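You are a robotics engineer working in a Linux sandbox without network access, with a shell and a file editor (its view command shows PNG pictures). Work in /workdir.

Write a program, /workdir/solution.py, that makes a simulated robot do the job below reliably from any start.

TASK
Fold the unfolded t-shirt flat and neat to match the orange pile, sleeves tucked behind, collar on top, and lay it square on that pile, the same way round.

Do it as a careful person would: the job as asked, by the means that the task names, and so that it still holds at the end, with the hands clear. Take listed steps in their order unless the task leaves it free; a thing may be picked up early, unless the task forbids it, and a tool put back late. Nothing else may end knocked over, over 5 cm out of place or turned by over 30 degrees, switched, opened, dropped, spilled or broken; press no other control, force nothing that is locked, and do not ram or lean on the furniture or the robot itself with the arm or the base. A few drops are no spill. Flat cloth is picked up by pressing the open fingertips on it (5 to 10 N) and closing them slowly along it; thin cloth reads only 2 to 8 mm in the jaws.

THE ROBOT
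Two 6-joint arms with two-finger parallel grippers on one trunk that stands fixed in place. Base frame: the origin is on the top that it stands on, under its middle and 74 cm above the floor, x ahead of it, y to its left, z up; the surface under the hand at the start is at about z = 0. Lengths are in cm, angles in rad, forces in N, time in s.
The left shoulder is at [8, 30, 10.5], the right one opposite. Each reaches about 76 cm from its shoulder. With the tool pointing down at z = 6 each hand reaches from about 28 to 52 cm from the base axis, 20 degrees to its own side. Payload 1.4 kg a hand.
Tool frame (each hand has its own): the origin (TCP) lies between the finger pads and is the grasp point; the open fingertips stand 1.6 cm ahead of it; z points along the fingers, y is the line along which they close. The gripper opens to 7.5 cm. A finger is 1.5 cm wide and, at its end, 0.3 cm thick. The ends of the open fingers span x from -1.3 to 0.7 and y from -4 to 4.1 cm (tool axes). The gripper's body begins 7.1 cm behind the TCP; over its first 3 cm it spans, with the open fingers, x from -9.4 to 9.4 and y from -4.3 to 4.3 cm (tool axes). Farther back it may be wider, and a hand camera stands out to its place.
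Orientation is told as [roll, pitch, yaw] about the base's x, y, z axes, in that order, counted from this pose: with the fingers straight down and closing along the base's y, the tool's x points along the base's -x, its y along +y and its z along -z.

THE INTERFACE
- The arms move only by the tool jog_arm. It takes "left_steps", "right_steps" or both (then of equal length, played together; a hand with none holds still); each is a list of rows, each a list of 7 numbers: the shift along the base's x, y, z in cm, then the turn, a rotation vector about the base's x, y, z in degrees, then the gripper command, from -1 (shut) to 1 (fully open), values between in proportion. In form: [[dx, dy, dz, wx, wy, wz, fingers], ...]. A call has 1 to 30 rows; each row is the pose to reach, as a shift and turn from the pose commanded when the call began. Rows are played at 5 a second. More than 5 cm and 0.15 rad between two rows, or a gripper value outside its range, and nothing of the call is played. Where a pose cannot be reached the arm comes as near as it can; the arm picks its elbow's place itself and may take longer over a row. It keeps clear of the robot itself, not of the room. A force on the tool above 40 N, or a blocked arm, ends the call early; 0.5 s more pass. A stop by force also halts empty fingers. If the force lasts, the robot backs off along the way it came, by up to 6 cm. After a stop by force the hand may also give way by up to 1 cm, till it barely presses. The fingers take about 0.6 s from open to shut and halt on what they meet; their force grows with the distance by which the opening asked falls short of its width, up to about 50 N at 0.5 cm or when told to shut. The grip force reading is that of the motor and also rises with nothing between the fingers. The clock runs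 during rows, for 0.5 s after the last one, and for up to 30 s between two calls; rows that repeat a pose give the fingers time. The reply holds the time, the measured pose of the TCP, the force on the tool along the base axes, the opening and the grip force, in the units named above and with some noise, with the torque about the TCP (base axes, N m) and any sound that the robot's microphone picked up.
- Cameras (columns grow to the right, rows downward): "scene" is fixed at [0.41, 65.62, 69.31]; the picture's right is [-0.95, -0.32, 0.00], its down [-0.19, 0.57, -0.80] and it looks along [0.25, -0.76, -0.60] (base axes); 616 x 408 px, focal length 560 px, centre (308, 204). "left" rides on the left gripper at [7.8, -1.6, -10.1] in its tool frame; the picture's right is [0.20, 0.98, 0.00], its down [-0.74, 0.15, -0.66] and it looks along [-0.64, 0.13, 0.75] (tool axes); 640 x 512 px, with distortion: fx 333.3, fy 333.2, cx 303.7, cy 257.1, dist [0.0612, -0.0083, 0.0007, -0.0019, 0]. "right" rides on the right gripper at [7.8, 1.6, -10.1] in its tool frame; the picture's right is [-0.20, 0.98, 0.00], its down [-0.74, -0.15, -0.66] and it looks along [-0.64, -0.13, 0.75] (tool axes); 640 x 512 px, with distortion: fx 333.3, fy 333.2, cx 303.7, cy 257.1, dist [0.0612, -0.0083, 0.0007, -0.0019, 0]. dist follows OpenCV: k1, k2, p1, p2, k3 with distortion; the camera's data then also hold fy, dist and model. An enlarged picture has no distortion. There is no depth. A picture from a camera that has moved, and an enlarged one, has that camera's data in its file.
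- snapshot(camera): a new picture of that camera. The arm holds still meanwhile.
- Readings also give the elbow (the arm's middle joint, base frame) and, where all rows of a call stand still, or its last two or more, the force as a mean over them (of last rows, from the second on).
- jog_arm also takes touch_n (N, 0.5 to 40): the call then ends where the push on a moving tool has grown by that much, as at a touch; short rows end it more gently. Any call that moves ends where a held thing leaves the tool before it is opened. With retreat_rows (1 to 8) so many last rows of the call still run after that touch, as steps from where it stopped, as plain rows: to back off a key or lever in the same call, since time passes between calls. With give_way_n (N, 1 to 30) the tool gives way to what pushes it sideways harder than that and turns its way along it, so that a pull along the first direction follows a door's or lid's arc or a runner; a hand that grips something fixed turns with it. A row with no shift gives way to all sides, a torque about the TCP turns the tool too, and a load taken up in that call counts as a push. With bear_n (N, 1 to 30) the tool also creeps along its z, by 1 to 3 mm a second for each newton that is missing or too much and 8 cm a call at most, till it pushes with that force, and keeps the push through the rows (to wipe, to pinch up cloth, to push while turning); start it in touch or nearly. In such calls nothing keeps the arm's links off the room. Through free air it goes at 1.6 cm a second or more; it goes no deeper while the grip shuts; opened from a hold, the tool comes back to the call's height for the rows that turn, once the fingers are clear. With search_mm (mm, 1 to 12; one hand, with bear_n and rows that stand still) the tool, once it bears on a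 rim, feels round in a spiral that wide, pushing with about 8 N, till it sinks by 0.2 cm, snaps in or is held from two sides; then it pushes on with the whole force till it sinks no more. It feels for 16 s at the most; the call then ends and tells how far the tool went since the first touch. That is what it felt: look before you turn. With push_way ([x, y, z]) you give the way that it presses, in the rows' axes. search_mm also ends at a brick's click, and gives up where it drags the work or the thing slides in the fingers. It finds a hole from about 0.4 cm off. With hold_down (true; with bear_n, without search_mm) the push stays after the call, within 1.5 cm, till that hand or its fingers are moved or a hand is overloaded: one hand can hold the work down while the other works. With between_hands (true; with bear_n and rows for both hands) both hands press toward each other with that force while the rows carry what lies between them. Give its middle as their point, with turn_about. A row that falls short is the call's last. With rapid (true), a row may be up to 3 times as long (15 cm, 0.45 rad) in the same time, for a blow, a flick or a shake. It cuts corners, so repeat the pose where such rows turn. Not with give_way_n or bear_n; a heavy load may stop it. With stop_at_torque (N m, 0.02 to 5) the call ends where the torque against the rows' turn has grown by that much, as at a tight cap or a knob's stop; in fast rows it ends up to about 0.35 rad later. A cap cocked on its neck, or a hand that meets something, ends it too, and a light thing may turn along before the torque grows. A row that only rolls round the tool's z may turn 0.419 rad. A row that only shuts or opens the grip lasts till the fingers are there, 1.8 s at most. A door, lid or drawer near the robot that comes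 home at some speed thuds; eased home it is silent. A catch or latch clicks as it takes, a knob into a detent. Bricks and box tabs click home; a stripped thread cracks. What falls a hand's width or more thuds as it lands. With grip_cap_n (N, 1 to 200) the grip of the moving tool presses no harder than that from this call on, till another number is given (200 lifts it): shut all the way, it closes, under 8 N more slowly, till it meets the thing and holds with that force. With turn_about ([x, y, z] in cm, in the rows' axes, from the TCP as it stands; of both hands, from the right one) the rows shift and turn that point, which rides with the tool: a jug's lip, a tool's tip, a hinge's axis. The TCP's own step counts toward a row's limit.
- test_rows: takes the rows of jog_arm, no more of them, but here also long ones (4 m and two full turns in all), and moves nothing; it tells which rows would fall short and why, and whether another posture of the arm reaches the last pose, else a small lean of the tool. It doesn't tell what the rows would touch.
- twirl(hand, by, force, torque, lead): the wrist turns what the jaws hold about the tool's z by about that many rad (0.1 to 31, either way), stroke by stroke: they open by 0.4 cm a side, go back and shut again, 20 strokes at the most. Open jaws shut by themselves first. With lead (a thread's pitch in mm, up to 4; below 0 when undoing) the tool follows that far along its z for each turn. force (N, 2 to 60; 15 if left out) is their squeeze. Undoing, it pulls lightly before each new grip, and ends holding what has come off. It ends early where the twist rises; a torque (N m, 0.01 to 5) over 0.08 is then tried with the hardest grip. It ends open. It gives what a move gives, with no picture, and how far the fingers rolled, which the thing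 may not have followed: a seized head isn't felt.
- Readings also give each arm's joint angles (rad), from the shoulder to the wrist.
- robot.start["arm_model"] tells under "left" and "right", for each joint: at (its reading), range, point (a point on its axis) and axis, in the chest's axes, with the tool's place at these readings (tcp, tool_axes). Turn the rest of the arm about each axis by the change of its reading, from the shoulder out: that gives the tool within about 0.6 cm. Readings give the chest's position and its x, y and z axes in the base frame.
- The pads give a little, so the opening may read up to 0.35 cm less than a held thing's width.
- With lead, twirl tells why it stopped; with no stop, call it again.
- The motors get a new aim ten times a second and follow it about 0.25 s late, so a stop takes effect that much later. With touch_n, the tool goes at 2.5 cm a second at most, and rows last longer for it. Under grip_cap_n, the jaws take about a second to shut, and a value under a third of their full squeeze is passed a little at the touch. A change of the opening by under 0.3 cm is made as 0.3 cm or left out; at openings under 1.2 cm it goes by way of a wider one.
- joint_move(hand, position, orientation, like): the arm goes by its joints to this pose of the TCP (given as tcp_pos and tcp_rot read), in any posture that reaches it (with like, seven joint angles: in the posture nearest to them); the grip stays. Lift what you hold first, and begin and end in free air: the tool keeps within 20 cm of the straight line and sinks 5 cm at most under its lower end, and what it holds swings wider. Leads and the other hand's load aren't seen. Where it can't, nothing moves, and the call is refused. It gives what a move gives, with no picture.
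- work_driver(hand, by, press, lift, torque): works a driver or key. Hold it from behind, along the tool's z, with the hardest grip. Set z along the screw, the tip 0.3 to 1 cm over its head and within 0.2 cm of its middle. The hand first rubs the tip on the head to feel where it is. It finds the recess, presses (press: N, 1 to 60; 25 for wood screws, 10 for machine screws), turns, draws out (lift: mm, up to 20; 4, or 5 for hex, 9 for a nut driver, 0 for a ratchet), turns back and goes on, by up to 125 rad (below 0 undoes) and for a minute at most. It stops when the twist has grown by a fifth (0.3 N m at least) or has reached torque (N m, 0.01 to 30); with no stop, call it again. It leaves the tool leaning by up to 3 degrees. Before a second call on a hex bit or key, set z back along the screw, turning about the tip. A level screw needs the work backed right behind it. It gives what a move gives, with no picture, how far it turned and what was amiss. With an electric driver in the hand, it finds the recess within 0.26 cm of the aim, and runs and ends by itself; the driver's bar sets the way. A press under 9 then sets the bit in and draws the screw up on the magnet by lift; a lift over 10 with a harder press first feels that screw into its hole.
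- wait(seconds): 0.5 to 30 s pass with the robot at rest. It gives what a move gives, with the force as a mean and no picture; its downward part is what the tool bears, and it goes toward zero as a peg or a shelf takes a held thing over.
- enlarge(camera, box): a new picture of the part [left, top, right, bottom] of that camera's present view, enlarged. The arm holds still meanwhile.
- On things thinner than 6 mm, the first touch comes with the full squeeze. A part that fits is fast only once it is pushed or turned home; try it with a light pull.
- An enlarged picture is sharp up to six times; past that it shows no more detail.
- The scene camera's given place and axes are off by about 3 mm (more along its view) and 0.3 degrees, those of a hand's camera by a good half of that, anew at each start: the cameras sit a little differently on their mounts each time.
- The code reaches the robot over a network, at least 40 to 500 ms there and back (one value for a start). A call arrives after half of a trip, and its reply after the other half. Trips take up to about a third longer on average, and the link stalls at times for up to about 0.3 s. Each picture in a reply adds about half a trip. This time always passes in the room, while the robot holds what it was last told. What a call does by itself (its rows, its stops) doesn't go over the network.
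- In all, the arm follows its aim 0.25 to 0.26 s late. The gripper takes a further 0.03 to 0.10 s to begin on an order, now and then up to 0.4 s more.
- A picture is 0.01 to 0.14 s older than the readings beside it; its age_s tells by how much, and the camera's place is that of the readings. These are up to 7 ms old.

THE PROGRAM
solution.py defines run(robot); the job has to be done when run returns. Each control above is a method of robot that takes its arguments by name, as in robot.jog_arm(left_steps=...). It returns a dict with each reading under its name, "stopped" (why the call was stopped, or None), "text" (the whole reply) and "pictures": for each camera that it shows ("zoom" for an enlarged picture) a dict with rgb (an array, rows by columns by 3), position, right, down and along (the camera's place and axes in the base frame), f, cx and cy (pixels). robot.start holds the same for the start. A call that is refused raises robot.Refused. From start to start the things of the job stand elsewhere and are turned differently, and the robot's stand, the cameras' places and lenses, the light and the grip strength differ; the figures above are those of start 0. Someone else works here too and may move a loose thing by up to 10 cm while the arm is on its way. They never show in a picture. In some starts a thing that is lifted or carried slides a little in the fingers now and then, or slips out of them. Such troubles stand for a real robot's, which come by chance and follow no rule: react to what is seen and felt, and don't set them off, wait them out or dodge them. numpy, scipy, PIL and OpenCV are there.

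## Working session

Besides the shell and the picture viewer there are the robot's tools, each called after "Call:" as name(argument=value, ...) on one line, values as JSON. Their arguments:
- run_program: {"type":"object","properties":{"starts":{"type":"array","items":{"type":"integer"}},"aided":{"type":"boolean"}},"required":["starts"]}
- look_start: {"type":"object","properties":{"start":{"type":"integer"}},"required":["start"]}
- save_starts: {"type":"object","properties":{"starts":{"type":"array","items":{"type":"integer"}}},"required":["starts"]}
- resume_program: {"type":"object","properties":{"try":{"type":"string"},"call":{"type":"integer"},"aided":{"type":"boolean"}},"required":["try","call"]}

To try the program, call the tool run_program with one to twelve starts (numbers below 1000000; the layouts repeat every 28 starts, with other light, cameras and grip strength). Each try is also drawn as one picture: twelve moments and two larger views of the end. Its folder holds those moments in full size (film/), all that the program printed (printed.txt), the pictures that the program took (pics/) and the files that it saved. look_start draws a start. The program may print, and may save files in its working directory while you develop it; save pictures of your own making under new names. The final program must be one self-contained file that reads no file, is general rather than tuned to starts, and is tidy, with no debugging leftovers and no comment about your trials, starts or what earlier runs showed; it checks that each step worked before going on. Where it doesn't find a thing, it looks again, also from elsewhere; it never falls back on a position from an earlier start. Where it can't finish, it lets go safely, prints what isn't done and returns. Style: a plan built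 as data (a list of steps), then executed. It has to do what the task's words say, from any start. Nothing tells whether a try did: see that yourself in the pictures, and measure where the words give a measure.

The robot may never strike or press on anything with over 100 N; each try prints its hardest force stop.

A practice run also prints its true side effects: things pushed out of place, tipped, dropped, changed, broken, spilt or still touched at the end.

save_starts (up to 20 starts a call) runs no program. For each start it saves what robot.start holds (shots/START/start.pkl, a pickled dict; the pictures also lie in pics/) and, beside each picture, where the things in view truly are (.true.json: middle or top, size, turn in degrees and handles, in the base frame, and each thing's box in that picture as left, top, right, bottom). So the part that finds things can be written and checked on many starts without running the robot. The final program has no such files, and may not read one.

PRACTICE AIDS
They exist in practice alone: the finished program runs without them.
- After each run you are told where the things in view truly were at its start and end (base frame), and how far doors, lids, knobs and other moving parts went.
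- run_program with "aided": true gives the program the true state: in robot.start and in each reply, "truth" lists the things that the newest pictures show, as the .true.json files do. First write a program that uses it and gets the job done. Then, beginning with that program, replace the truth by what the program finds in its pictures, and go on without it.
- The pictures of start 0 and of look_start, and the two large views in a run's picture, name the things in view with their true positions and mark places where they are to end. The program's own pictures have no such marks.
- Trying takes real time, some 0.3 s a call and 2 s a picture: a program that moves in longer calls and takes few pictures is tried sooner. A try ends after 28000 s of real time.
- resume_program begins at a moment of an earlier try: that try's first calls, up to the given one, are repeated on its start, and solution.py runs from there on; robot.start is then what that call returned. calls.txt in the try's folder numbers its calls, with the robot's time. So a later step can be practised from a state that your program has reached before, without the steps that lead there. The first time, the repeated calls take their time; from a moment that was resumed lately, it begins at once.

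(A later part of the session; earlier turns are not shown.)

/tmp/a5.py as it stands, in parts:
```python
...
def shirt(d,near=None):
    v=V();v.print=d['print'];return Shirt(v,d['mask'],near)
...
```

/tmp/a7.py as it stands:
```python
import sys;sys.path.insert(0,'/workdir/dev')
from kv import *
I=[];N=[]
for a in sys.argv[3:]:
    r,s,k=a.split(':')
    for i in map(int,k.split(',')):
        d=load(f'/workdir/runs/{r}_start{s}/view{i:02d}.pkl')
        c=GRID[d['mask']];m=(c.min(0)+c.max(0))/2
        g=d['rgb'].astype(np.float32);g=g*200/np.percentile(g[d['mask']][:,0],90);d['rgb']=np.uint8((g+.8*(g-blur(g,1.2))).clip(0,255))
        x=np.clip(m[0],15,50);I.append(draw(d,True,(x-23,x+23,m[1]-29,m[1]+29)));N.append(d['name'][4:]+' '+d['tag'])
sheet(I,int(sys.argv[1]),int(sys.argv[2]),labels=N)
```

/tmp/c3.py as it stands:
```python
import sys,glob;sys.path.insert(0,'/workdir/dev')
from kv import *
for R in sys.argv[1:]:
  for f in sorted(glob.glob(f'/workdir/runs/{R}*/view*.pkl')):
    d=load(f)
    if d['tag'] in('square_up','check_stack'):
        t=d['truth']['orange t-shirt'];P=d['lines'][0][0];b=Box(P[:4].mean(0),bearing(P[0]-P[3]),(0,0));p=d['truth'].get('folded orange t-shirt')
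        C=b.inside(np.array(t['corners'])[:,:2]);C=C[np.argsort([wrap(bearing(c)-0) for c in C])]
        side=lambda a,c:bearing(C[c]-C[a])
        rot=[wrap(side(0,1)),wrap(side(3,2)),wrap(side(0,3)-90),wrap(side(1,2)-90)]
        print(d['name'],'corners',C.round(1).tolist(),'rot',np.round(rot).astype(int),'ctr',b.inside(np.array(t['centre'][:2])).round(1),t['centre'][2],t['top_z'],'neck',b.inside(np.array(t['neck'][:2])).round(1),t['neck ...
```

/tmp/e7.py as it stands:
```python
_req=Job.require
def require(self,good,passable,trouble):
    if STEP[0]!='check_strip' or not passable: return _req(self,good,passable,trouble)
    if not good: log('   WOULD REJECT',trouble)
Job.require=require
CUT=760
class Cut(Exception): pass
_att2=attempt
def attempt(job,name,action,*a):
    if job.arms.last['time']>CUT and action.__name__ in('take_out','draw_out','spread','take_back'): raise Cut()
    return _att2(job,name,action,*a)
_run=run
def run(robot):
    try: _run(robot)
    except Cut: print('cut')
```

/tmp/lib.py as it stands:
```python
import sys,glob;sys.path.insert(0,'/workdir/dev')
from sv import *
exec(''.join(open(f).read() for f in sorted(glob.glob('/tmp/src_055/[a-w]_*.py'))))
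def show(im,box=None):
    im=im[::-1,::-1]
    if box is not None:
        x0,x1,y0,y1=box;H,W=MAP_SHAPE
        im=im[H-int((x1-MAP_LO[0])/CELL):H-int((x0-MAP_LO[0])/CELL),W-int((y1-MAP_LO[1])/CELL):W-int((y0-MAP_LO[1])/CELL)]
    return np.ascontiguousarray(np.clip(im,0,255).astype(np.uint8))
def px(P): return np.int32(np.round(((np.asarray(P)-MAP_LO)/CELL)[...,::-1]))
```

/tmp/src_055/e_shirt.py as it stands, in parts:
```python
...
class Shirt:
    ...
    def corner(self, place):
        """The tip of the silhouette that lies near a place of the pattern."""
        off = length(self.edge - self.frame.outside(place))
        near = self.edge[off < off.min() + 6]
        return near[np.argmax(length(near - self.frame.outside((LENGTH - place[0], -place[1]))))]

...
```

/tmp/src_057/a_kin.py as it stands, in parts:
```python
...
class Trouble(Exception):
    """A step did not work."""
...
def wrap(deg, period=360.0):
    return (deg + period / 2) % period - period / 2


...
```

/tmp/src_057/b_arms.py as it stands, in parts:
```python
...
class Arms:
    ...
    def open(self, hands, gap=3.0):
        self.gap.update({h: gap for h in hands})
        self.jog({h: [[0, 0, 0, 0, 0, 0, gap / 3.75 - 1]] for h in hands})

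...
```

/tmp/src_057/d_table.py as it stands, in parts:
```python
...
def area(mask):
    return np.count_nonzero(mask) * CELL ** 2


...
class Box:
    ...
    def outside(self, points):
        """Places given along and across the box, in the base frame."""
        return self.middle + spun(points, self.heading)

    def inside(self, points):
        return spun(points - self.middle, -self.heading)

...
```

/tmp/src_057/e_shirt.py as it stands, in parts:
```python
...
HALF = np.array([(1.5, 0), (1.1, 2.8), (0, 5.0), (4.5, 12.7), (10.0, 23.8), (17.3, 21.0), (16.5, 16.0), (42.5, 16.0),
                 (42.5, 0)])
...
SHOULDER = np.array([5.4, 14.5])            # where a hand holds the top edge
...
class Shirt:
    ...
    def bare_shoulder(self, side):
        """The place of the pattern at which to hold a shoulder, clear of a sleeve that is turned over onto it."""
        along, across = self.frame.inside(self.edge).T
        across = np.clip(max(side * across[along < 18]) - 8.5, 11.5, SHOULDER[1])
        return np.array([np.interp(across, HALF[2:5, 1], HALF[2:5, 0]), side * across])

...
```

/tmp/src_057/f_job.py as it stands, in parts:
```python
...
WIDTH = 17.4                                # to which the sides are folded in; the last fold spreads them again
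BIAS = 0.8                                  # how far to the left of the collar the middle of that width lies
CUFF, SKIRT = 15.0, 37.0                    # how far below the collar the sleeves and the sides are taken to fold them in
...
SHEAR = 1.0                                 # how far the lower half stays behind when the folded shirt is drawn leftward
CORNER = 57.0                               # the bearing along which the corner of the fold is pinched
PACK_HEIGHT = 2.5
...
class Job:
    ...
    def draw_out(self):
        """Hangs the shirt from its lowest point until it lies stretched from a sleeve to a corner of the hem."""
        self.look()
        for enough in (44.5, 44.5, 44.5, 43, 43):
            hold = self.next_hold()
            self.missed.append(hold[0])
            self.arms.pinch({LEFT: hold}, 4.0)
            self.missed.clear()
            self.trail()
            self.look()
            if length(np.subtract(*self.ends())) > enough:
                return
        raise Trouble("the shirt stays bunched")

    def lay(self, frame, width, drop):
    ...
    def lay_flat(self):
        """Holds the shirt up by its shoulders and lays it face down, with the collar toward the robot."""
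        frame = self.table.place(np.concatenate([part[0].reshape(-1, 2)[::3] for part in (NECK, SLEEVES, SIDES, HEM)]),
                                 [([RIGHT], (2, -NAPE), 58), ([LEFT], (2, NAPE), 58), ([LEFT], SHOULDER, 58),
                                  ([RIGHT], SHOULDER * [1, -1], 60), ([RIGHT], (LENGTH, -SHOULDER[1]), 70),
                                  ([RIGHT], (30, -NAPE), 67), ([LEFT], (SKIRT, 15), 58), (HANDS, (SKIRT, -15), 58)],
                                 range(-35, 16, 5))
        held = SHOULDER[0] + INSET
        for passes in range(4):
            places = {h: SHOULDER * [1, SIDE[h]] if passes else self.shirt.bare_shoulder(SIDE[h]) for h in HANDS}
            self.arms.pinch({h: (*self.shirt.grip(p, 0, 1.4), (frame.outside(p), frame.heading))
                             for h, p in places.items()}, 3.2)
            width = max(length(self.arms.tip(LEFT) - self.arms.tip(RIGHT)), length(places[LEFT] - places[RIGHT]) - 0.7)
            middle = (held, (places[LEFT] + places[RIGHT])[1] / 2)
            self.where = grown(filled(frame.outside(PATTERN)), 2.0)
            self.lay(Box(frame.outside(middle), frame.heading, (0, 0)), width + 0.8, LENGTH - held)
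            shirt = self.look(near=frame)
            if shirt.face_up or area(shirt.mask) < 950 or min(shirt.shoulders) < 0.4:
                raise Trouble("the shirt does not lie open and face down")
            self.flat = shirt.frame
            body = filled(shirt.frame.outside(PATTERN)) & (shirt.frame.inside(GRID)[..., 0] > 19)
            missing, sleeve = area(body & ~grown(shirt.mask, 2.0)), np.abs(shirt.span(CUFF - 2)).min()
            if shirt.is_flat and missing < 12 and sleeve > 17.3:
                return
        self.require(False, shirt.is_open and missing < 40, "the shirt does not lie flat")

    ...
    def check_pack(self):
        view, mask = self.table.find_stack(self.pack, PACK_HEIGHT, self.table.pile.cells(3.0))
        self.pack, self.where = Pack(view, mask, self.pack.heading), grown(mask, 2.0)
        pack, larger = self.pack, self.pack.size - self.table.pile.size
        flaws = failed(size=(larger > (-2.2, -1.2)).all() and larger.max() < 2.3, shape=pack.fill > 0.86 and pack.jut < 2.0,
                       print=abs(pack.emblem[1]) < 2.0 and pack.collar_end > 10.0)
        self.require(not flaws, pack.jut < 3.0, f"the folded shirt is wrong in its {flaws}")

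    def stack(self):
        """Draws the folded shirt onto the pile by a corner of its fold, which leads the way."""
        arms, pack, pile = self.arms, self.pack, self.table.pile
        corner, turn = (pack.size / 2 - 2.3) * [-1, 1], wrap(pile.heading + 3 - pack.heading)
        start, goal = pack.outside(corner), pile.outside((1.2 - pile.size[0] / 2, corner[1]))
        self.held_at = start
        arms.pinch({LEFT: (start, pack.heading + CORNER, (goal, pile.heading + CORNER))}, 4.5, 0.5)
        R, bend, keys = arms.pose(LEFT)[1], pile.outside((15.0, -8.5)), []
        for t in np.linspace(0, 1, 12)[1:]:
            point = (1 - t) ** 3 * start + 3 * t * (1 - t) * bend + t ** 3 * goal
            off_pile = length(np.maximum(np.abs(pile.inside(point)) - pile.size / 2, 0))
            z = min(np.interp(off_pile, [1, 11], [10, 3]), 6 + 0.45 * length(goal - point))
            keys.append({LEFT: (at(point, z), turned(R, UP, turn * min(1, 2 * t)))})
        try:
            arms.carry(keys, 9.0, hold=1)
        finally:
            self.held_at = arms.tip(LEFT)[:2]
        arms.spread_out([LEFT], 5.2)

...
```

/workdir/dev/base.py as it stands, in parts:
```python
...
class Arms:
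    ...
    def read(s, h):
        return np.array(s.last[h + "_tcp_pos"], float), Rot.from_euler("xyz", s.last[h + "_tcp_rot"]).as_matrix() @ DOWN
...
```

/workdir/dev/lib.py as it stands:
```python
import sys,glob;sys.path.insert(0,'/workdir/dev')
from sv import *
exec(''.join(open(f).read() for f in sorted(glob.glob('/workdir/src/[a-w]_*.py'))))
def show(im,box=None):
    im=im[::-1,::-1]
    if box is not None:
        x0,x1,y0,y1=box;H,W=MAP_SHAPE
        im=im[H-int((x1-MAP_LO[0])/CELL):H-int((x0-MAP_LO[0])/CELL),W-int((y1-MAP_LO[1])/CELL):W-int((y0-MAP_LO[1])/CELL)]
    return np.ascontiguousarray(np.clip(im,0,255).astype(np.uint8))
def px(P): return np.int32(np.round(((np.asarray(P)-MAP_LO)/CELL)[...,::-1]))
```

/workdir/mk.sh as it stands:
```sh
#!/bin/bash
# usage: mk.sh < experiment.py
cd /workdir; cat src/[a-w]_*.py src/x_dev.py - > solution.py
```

```bash
cd /workdir && python /tmp/a6.py 057 | cut -c1-250
```

```text
12: .s26 sS47 => [4] no n0.89 sh0.38 sl0.11 1057
    => [5] OPEN n0.96 sh0.96 sl0.67 840
    FLAT sh49 => [9] OPEN n0.97 sh0.83 sl0.78 1103
    FLAT .h36 hs49 => [20] OPEN/up n1.00 sh0.91 sl0.75 1086
14: .N24 .h44 hs49 => [5] no n0.83 sh0.57 sl0.30 680
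    .h43 h.48 => [9] OPEN n0.99 sh0.91 sl0.78 820
    FLAT .h45 => [13] no n0.82 sh0.77 sl0.30 742
    HS52 => [16] OPEN n0.98 sh0.68 sl0.63 940
    FLAT
17: .s25 SH50 => [4] no n0.96 sh0.61 sl0.28 658
    .S33 .H50 => [8] OPEN/up n1.00 sh0.97 sl0.77 835
    sS47 => [11] OPEN n0.73 sh0.82 sl0.54 1147
    h.48 => [14] no n0.84 sh0.56 sl0.33 819
    sh49 => [17] OPEN n0.91 sh0.96 sl0.50 896
    FLAT
19: .N25 Nh42 hs46 => [5] OPEN/up n0.97 sh0.95 sl0.59 898
    .h46 => [8] OPEN n0.79 sh0.69 sl0.44 752
    FLAT FLAT
22: .s25 sS46 => [4] no n0.86 sh0.50 sl0.04 991
    => [5] OPEN n0.97 sh0.47 sl0.64 698
    FLAT H.47 => [9] OPEN n0.93 sh0.87 sl0.43 799
    FLAT H.50 => [13] no n0.83 sh0.42 sl0.23 753
    SH49 => [16] no n0.96 sh0.17 sl0.37 529
    sS46 => [19] OPEN n1.00 sh0.44 sl0.84 1092
    FLAT
25: .s26 .h43 h.37 Nh44 hN44 => [7] no n0.87 sh0.78 sl0.01 778
    sS47 => [10] no n0.89 sh0.40 sl0.07 1032
    => [11] OPEN n0.94 sh0.95 sl0.68 823
    FLAT NH47
29: .s27 sS48 => [4] no n0.86 sh0.43 sl0.10 1038
    => [5] OPEN n0.96 sh0.82 sl0.76 755
    FLAT HS50 => [9] OPEN n0.96 sh0.76 sl0.62 781
    FLAT .S46 => [13] no n0.92 sh0.02 sl0.47 567
    hs48 => [16] OPEN/up n0.98 sh0.91 sl0.73 1040
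    sh49
33: .N25 sh45 => [4] OPEN n0.99 sh0.97 sl0.64 863
    FLAT sh35 hs50 => [15] OPEN/up n0.95 sh0.85 sl0.65 1019
    sh50 => [18] OPEN n0.99 sh0.92 sl0.61 981
    FLAT
34: .h22 .S42 SH48 => [5] OPEN/up n0.99 sh0.74 sl0.57 994
    sS46 => [8] no n0.84 sh0.50 sl0.07 982
    => [9] OPEN n0.98 sh0.92 sl0.58 976
    FLAT
37: .s25 sh50 => [4] OPEN n0.98 sh0.77 sl0.57 1006
    FLAT .H30 H.46 => [15] OPEN n0.76 sh0.69 sl0.55 669
    FLAT ..42 .H49 => [20] OPEN/up n0.99 sh0.96 sl0.63 738
38: .S24 sh42 h.45 => [5] no n0.98 sh0.26 sl0.45 615
    HS49 => [8] OPEN n0.97 sh0.73 sl0.66 1008
    FLAT FLAT ..38 ..42 ..39 ..42 ..36 .S42
39: .s30 sh48 => [4] OPEN n0.99 sh0.91 sl0.65 949
    FLAT
```

```bash
cd /workdir && python /tmp/a7.py 4 330 057:122:5,6,9,10 057:129:5,6,9,10 057:137:15,16 057:112:5,6 057:114:9,10 057:119:8,9
```

```text
(no output)
```

View /tmp/m.png

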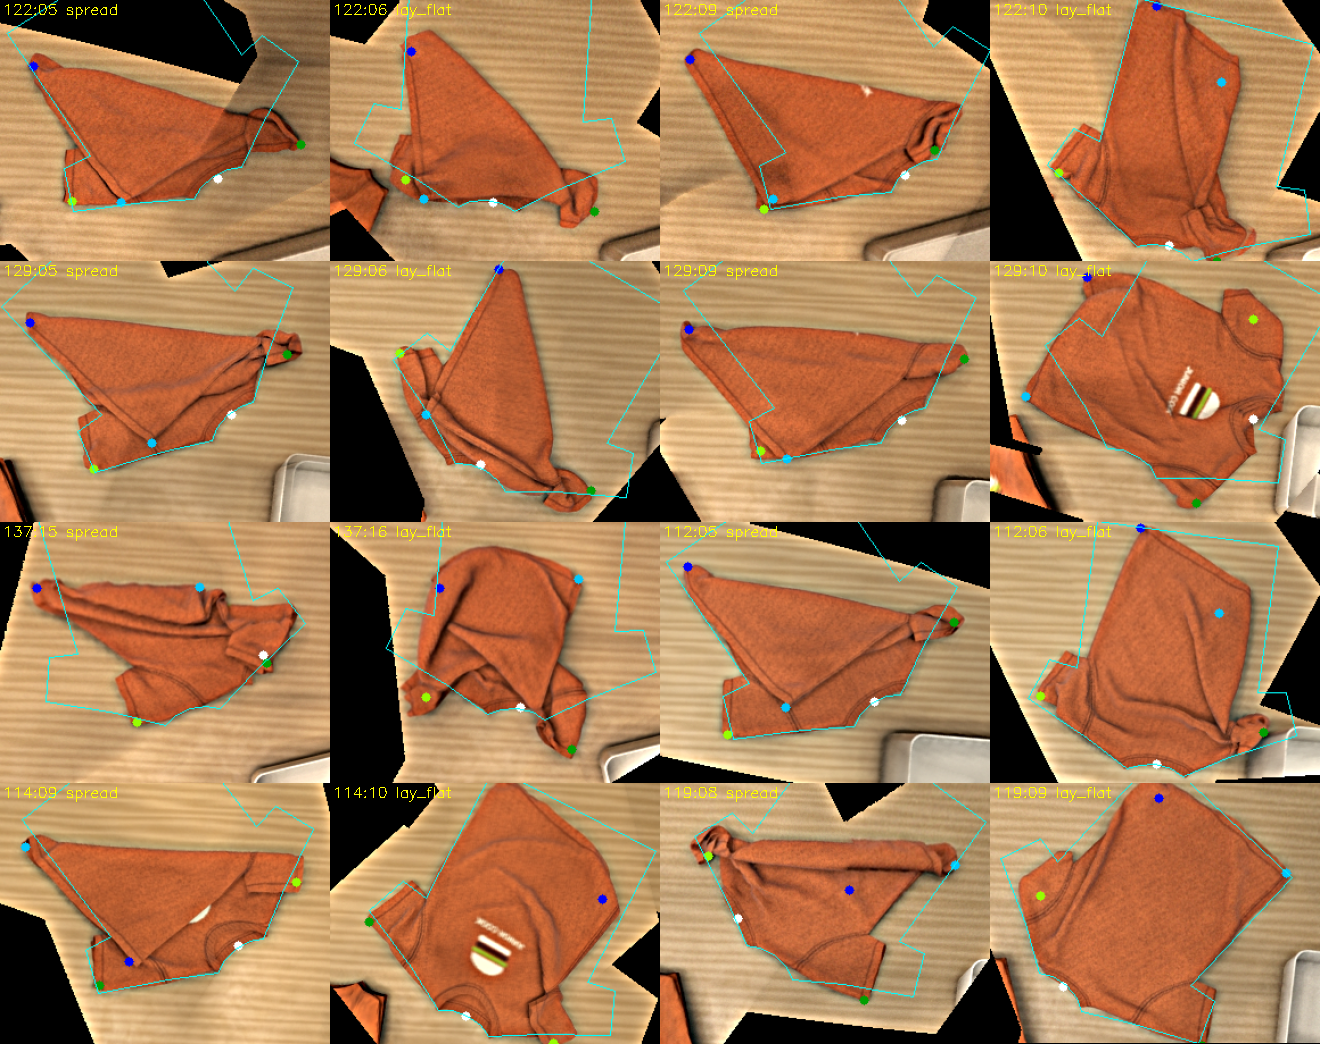

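```bash
cd /workdir && grep -E "   stack|WOULD|^TROUBLE" runs/057*/log.txt | sed -E 's/runs.057_start//; s/.log.txt//' | grep -vE "fall open|face up|open and face" | cut -c1-170; python /tmp/c3.py 057
```

```text
112:TROUBLE lay_flat Trouble('the place to pinch is out of reach') line ['pinch']
112:   stack [17.5 64.6] -9 [20.8 17.5] fill 0.96 print 38 [-2.5  0.1] rel [-0.2  0.2]
112:   stack [56.  26.5] 0 [21.3 19.1] fill 0.89 print 34 [-0.2 -1.6] rel [ 43.7 -31.8]
112:   stack [18.  65.2] -3 [22.2 19.1] fill 0.93 print 36 [ 0.3 -0.3] rel [0.5 0.9]
112:TROUBLE check_stack Trouble('the shirt on the pile is wrong in its place') line ['require', 'require']
112:   stack [17.7 64.6] -8 [21.7 17.5] fill 0.97 print 38 [-3.   0.2] rel [0.3 0.3]
114:   stack [18.2 51.4] -4 [21.3 17.8] fill 0.96 print 32 [-2.4  0.2] rel [ 0.3 -0.2]
114:   stack [47.8 13. ] -34 [20.5 18.2] fill 0.94 print 33 [-1.1 -1.8] rel [ 31.6 -36.5]
114:   stack [17.6 52. ] 2 [23.9 19. ] fill 0.95 print 27 [-0.1 -1.2] rel [-0.6  0.8]
114:   stack [17.  51.8] 0 [22.4 19.2] fill 0.97 print 28 [-2.8 -1.3] rel [-1.2  0.7]
114:TROUBLE check_stack Trouble('the shirt on the pile is wrong in its place') line ['require', 'require']
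117:TROUBLE lay_flat Trouble('a move was stopped: stopped in row 8 (left hand): the held thing left the tool; the commanded pose is now the measured one') line ['lay', 'c
119:   stack [21.9 51.1] 17 [20.8 17.4] fill 0.97 print 37 [-2.6  0.1] rel [ 0.1 -0.1]
119:   stack [47.1 13.4] -30 [20.5 18.4] fill 0.93 print 36 [-1.  -0.6] rel [ 11.5 -43.6]
119:   stack [21.4 50.4] 17 [21.9 19.1] fill 0.96 print 32 [-1.5 -0.2] rel [-0.6 -0.2]
122:   stack [27.9 62.6] -22 [21.1 17.5] fill 0.96 print 29 [-2.   0.1] rel [0.1 0.2]
122:   stack [53.6 25.1] 7 [20.5 19. ] fill 0.93 print 30 [-0.8 -2.2] rel [ 37.6 -25.1]
122:TROUBLE check_pack Trouble('the folded shirt is wrong in its print') line ['require', 'require']
125:   stack [17.5 51.6] 4 [21.4 17.9] fill 0.97 print 30 [-2.2  0.2] rel [ 0.1 -0.2]
125:   stack [48.4 15.7] -23 [20.1 18.7] fill 0.93 print 30 [-1.3 -2.4] rel [ 27.4 -38.3]
125:TROUBLE check_pack Trouble('the folded shirt is wrong in its print') line ['require', 'require']
133:   stack [19.6 64.4] -11 [21.2 17.5] fill 0.96 print 33 [-2.3  0.1] rel [0.1 0.1]
133:   stack [49.4 26.3] -21 [20.  18.3] fill 0.9 print 32 [-1.8 -1. ] rel [ 36.2 -31.8]
133:   stack [19.4 65.1] -6 [21.9 18.8] fill 0.93 print 29 [-1.7 -0.1] rel [-0.3  0.9]
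133:TROUBLE check_stack Trouble('the shirt on the pile is wrong in its place') line ['require', 'require']
133:   stack [19.7 64.8] -12 [21.4 17.2] fill 0.96 print 33 [-2.6 -0.2] rel [0.  0.7]
133:   stack [19.5 64.8] -11 [21.4 17.4] fill 0.96 print 32 [-2.5 -0. ] rel [-0.2  0.3]
133:   stack [51.2 26.9] -10 [20.5 17.9] fill 0.89 print 30 [-1.4 -1. ] rel [ 37.9 -31.3]
133:   stack [19.9 64.6] -4 [22.4 18.7] fill 0.93 print 33 [-2.   0.9] rel [0.5 0.2]
134:   stack [17.2 73.6] 0 [21.2 17.6] fill 0.96 print 35 [-2.2 -0.1] rel [-0.4  0.7]
134:   stack [49.9 27.9] -19 [19.6 17.2] fill 0.92 print 30 [-1.2 -1.8] rel [ 31.8 -46. ]
134:   stack [17.  73.5] 4 [21.8 17.7] fill 0.96 print 27 [-1.2 -0.5] rel [-0.2  0.2]
137:   stack [17.4 73. ] 3 [21.3 17.3] fill 0.95 print 32 [-2.1 -0.3] rel [-0.3  0.7]
137:   stack [55.8 23.7] 0 [21.2 17.8] fill 0.91 print 29 [-1.1  0.1] rel [ 35.1 -51.4]
137:   stack [18.1 73.6] 6 [22.7 19.2] fill 0.91 print 31 [-1.9  1.1] rel [0.7 0.8]
137:TROUBLE check_stack Trouble('the shirt on the pile is wrong in its place') line ['require', 'require']
137:   stack [17.4 72.9] 4 [21.2 17.6] fill 0.96 print 32 [-2.1 -0.1] rel [-0.   0.2]
138:   stack [17.5 53.8] 4 [21.1 17.4] fill 0.97 print 32 [-2.3  0.1] rel [0.  0.1]
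138:   stack [47.6 16.3] -34 [21.7 18.9] fill 0.9 print 30 [-0.7 -1.5] rel [ 27.1 -39.4]
138:   stack [17.9 54.1] 9 [21.8 19.7] fill 0.94 print 28 [-0.7 -0.5] rel [0.5 0.6]
138:TROUBLE check_stack Trouble('the shirt on the pile is wrong in its place') line ['require', 'require']
138:   stack [17.6 53.7] 3 [21.2 17.5] fill 0.97 print 33 [-2.4  0.1] rel [0.1 0.2]
138:TROUBLE draw_out Trouble('the shirt stays bunched') line []
139:   stack [19.4 69.8] 1 [21.1 17.1] fill 0.96 print 33 [-2.2 -0.2] rel [0.1 0.3]
139:   stack [53.5 25.8] -8 [20.4 18.8] fill 0.9 print 31 [-1.4 -1.8] rel [ 32.2 -45.2]
139:   stack [19.7 70.2] 3 [21.9 18.4] fill 0.95 print 30 [-1.1 -0.5] rel [0.4 0.6]
057/112:16 corners [[-7.8, -9.3], [13.5, -4.3], [9.7, 10.2], [-10.6, 9.4]] rot [13  2  9 14] ctr [0.  1.1] 5.5 8.2 neck [11.4  2.9] 4.4 pile [1.9 0.1] 1.0 -3
057/114:23 corners [[-7.9, -8.5], [12.6, -6.5], [8.7, 10.9], [-9.7, 9.6]] rot [ 5  4  5 13] ctr [0.6 0.7] 5.5 8.0 neck [11.2  0.6] 4.3 pile [1.  0.9] 1.0 -3
057/114:24 corners [[-11.7, -7.7], [8.7, -7.7], [7.1, 9.7], [-12.1, 9.6]] rot [0 0 1 5] ctr [-2.3  0.5] 5.5 7.8 neck [ 8.4 -0.8] 4.9 pile [1.  0.9] 1.0 -3
057/119:16 corners [[-12.1, -8.2], [9.0, -9.9], [8.5, 6.8], [-11.7, 8.6]] rot [-4 -5 -2  2] ctr [-2.1 -0.6] 5.7 8.6 neck [ 9.4 -1.5] 4.3 pile [1.2 0.7] 1.0 -4
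057/133:11 corners [[-8.7, -8.2], [11.2, -6.5], [7.0, 9.6], [-11.7, 7.9]] rot [ 5  5 10 14] ctr [-0.9  0.6] 5.8 8.6 neck [10.4 -0. ] 4.3 pile [ 1.4 -0.5] 1.0 -2
057/133:25 corners [[-8.7, -9.5], [12.5, -5.2], [7.8, 10.1], [-11.2, 7.7]] rot [11  7  8 17] ctr [-1.2 -0.2] 5.5 8.3 neck [10.8  2.2] 4.3 pile [ 1.5 -0.8] 1.0 -2
057/134:16 corners [[-9.1, -8.1], [11.5, -7.7], [9.0, 8.9], [-10.9, 7.7]] rot [1 4 6 9] ctr [-0.5 -0.5] 5.6 8.5 neck [11.2 -0.8] 4.3 pile [ 0.6 -0. ] 3.1 1
057/137:11 corners [[-8.0, -8.0], [12.9, -5.6], [8.2, 9.9], [-10.2, 8.6]] rot [ 7  4  8 17] ctr [-0. -0.] 5.6 8.4 neck [10.8  3. ] 4.3 pile [ 1.  -0.4] 3.1 1
057/138:16 corners [[-8.6, -8.6], [13.2, -4.5], [8.9, 11.3], [-11.3, 9.9]] rot [11  4  9 15] ctr [-0.5  0.9] 5.4 8.1 neck [11.2  2.8] 4.4 pile [2.2 1. ] 1.0 -2
057/139:11 corners [[-9.7, -8.6], [11.6, -6.9], [8.4, 9.2], [-11.9, 8.2]] rot [ 5  3  7 11] ctr [-1.2  0.3] 5.5 8.1 neck [10.3 -0.8] 4.3 pile [0.7 0.2] 1.0 -2
```

```bash
cd /workdir && python - <<'E'
import re
p='src/f_job.py';s=open(p).read()
def rep(a,b):
    global s
    assert s.count(a)==1,a
    s=s.replace(a,b)
rep("BIAS = 0.8 ","BIAS = 0.4 ")
rep("CORNER = 57.0","CORNER = 52.0")
rep("wrap(pile.heading + 3 - pack.heading)","wrap(pile.heading + 1.5 - pack.heading)")
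rep("pile.outside((1.2 - pile.size[0] / 2, corner[1]))","pile.outside((2.0 - pile.size[0] / 2, corner[1] + 0.2))")
rep("pile.outside((15.0, -8.5))","pile.outside((13.7, -10.0))")
rep("print=abs(pack.emblem[1]) < 2.0 and","print=abs(pack.emblem[1] + SHEAR) < 2.0 and")
rep("""        for enough in (44.5, 44.5, 44.5, 43, 43):""","""        for enough in (44.5, 44.5, 44.5, 43):""")
rep("""                return
        raise Trouble("the shirt stays bunched")""","""                return
        self.held_at = np.array([self.arms.rng.choice([-200, 200]), 20])
        raise Trouble("the shirt stays bunched")""")
rep("""            if shirt.face_up or area(shirt.mask) < 950 or min(shirt.shoulders) < 0.4:""",
"""            if shirt.face_up or area(shirt.mask) < 900 or min(min(shirt.neck), max(shirt.shoulders)) < 0.5:""")
open(p,'w').write(s)
p='src/e_shirt.py';s=open(p).read()
rep('''        """The place of the pattern at which to hold a shoulder, clear of a sleeve that is turned over onto it."""
        along, across = self.frame.inside(self.edge).T
        across = np.clip(max(side * across[along < 18]) - 8.5, 11.5, SHOULDER[1])
''','''        """The place of the pattern at which to hold a shoulder, clear of a sleeve or hem that is turned over onto it."""
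        along, across = self.frame.inside(self.edge).T
        across = np.clip(max(side * across[along < 18]) - 8.5, 11.5, SHOULDER[1])
        if area(self.mask) < 815 and side * (self.sleeves[0] - self.sleeves[1]) > 0:
            across = 9.0
''')
rep("np.interp(across, HALF[2:5, 1], HALF[2:5, 0])","np.interp(across, HALF[2:5, 1], HALF[2:5, 0])")
open(p,'w').write(s)
E
cat dev/dry.py | head -60
```

```text
# planning dry run on all layouts with an ideal shirt
import sys;sys.path.insert(0,'/workdir/dev')
from lib import *
from layouts import things
import time
OFF=lambda s:10 if s in (1,7,9,17,26) else 20 if s in (2,5,13,15,16,18,24) else 0
PILE={3:(22.1,62.1),6:(18.4,72.7),8:(17.7,74.2),9:(18.6,53.1),11:(18.7,74),12:(17.8,69.3),14:(17.5,70),15:(19.1,52.3),16:(26.4,42.1),18:(26.3,40.8),19:(17.8,72.4),24:(18.6,54.5),5:(26.3,40.1),7:(21.9,50.7),17:(21.8,50.8)}
class Rb:
    class Refused(Exception):pass
    start={'time':0}
class V: pass
def make(s,seed=0):
    rng=np.random.default_rng(seed+s);o=OFF(s);T=things(s)
    j=Job(Rb());a=j.arms;a.q={h:np.array([0,.435,1.265,1.447,0,0]) for h in HANDS};a.joints=lambda h:a.q[h]
    for h in HANDS: a.arm[h].error=rng.standard_normal(ERRORS)@arm_error_spread(a.arm[h])*0.7
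    tubs=[Box(t['centre'][:2],t['yaw'],t['size'][:2]) for k,t in T.items() if 'laundry' in k]+[Box((43.3,-24.5-o),-90,(28,16.6)),Box((43.3,87.5-o),-90,(22,16.6))]
    j.tubs=tubs;j.table.pile=Box(PILE.get(s,(22,62-o)),rng.uniform(-15,20),(21.2,18))
    top=filled(np.array([(-7,-40-o),(73.5,-40-o),(73.5,100),(-7,100)],float))
    for y in (30,-30): top&=length(GRID-(3,y))>11
    above=top.copy()
    for t in tubs: above&=~t.cells()
    j.table.map_room(above&~j.table.pile.cells(1),above)
    j.out=[];j.step=''
    def play(paths,speed,hold=0,**k):
        ways={h:np.vstack([a.q[h],Q]) for h,Q in paths.items()};n=len(next(iter(ways.values())))
        for t in np.linspace(0,n-1,6*(n-1)+1):
            for h,Q in ways.items(): a.q[h]=np.array([np.interp(t,np.arange(n),q) for q in Q.T])
            B={h:a.balls(h) for h in HANDS}
            for h in ways:
                b=B[h][1:];d=min((np.hypot(length(np.maximum(np.abs(t.inside(b[:,:2]))-t.size/2,0)),np.maximum(b[:,2]-7,0))-RADII[1:]).min() for t in tubs)
                j.worst['tub']=min(j.worst['tub'],d);j.worst['elbow']=min(j.worst['elbow'],a.q[h][2]);j.worst['axis']=min(j.worst['axis'],length(B[h][9,:2]-FOOT[h][:2]))
            j.worst['arm']=min(j.worst['arm'],(length(B[LEFT][:,None]-B[RIGHT])-RADII[:,None]-RADII).min())
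        return True
    a.play=play;a.jog=lambda *x,**k:None;a.holds=lambda h:a.gap[h]==0
    r=a.route
    def route(keys,start=None,stiff=FIRM):
        p,w=r(keys,start,stiff);j.worst['route']=max(j.worst['route'],w)
        for h in p:
            R=a.arm[h].pose(p[h][-1])[1];j.worst['turn']=max(j.worst['turn'],np.degrees(np.arccos(min(1,R[:,2]@keys[-1][h][1][:,2]))))
        return p,w
    a.route=route
    hv=a.hover
    def hover(P,*x):
        for h,q in P.items():
            R=a.arm[h].pose(q)[1];j.worst['tilt']=max(j.worst['tilt'],np.degrees(np.arccos(-R[2,2])));j.worst['unlevel']=max(j.worst['unlevel'],abs(np.degrees(np.arcsin(R[2,1]))))
        hv(P,*x)
    a.hover=hover
    return j
def do(j,name,f,*x):
    j.worst=dict(elbow=9,axis=99,tub=99,arm=99,route=0,turn=0,tilt=0,unlevel=0);e=''
    try: f(*x)
    except Trouble as t: e=str(t)
    w=j.worst;bad=e or w['elbow']<.5 or w['axis']<6 or w['tub']<1 or w['arm']<1.5 or w['route']>1.5 or w['unlevel']>3 or w['tilt']>38
    if bad or VERB: j.out.append(f"   {name} {e} "+' '.join(f'{k}={v:.1f}' for k,v in w.items()))
def synth(poly,frame):
    v=V();v.print=np.zeros(MAP_SHAPE,bool);s=Shirt(v,filled(frame.outside(poly)),frame);return s
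def run1(s):
    j=make(s);a=j.arms;F=[];pl=j.table.place
    def place(*x): F.append(pl(*x));return F[-1]
    j.table.place=place
```

```bash
cd /workdir && ./mk.sh < /tmp/e7.py && (python dev/dry.py 3 5 6 7 8 9 11 > /tmp/d1.txt 2>&1 & python dev/dry.py 12 14 15 16 17 18 24 > /tmp/d2.txt 2>&1; wait); cat /tmp/d1.txt /tmp/d2.txt | cut -c1-160
```

```text
3 0 line [44.0, -1.0] 85 spread [54.0, 21.0] 170 flat [21.0, 34.0] -15 cl -1.5 at [ 10.  -23.8]
5 20 line [46.0, -5.0] 80 spread [51.0, 8.0] 165 flat [21.0, 20.0] -35 cl 0.3 at [ 17.3 -21. ]
6 0 line [41.0, 3.0] 90 spread [53.0, 23.0] 170 flat [22.0, 31.0] -10 cl 0.7 at [ 10.  -23.8]
   lay_flat  elbow=0.6 axis=24.9 tub=0.7 arm=3.2 route=0.0 turn=84.5 tilt=35.3 unlevel=0.3
7 10 line [48.0, -2.0] 90 spread [55.0, 20.0] 175 flat [22.0, 27.0] -35 cl 2.9 at [ 17.3 -21. ]
8 0 line [40.0, 7.0] 90 spread [51.0, 21.0] 165 flat [21.0, 33.0] -10 cl -0.3 at [ 10.  -23.8]
   lay_flat  elbow=0.6 axis=25.0 tub=0.0 arm=2.4 route=0.3 turn=83.1 tilt=48.0 unlevel=4.7
9 10 line [46.0, -4.0] 90 spread [55.0, 20.0] 175 flat [21.0, 31.0] -30 cl 3.0 at [ 17.3 -21. ]
11 0 line [40.0, -1.0] 90 spread [53.0, 21.0] 170 flat [22.0, 30.0] -10 cl 1.3 at [ 10.  -23.8]
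12 0 line [45.0, -1.0] 90 spread [54.0, 21.0] 170 flat [20.0, 35.0] -15 cl -0.3 at [ 10.  -23.8]
14 0 line [40.0, 2.0] 90 spread [54.0, 22.0] 175 flat [23.0, 29.0] -10 cl 2.1 at [ 10.  -23.8]
15 20 line [44.0, -6.0] 90 spread [55.0, 20.0] 175 flat [21.0, 28.0] -35 cl 5.3 at [ 0. -5.]
16 20 line [46.0, -5.0] 80 spread [52.0, 10.0] 165 flat [21.0, 22.0] -35 cl 0.3 at [ 17.3 -21. ]
17 10 line [45.0, 2.0] 85 spread [55.0, 20.0] 175 flat [22.0, 30.0] -35 cl 2.0 at [ 17.3 -21. ]
18 20 line [46.0, -5.0] 80 spread [50.0, 8.0] 165 flat [19.0, 18.0] -35 cl 1.9 at [ 17.3 -21. ]
24 20 line [45.0, -5.0] 90 spread [55.0, 20.0] 175 flat [21.0, 30.0] -30 cl 5.2 at [ 0. -5.]
```

```bash
cd /workdir && rm -rf /tmp/src_058 && cp -r src /tmp/src_058
```

```text
(no output)
```

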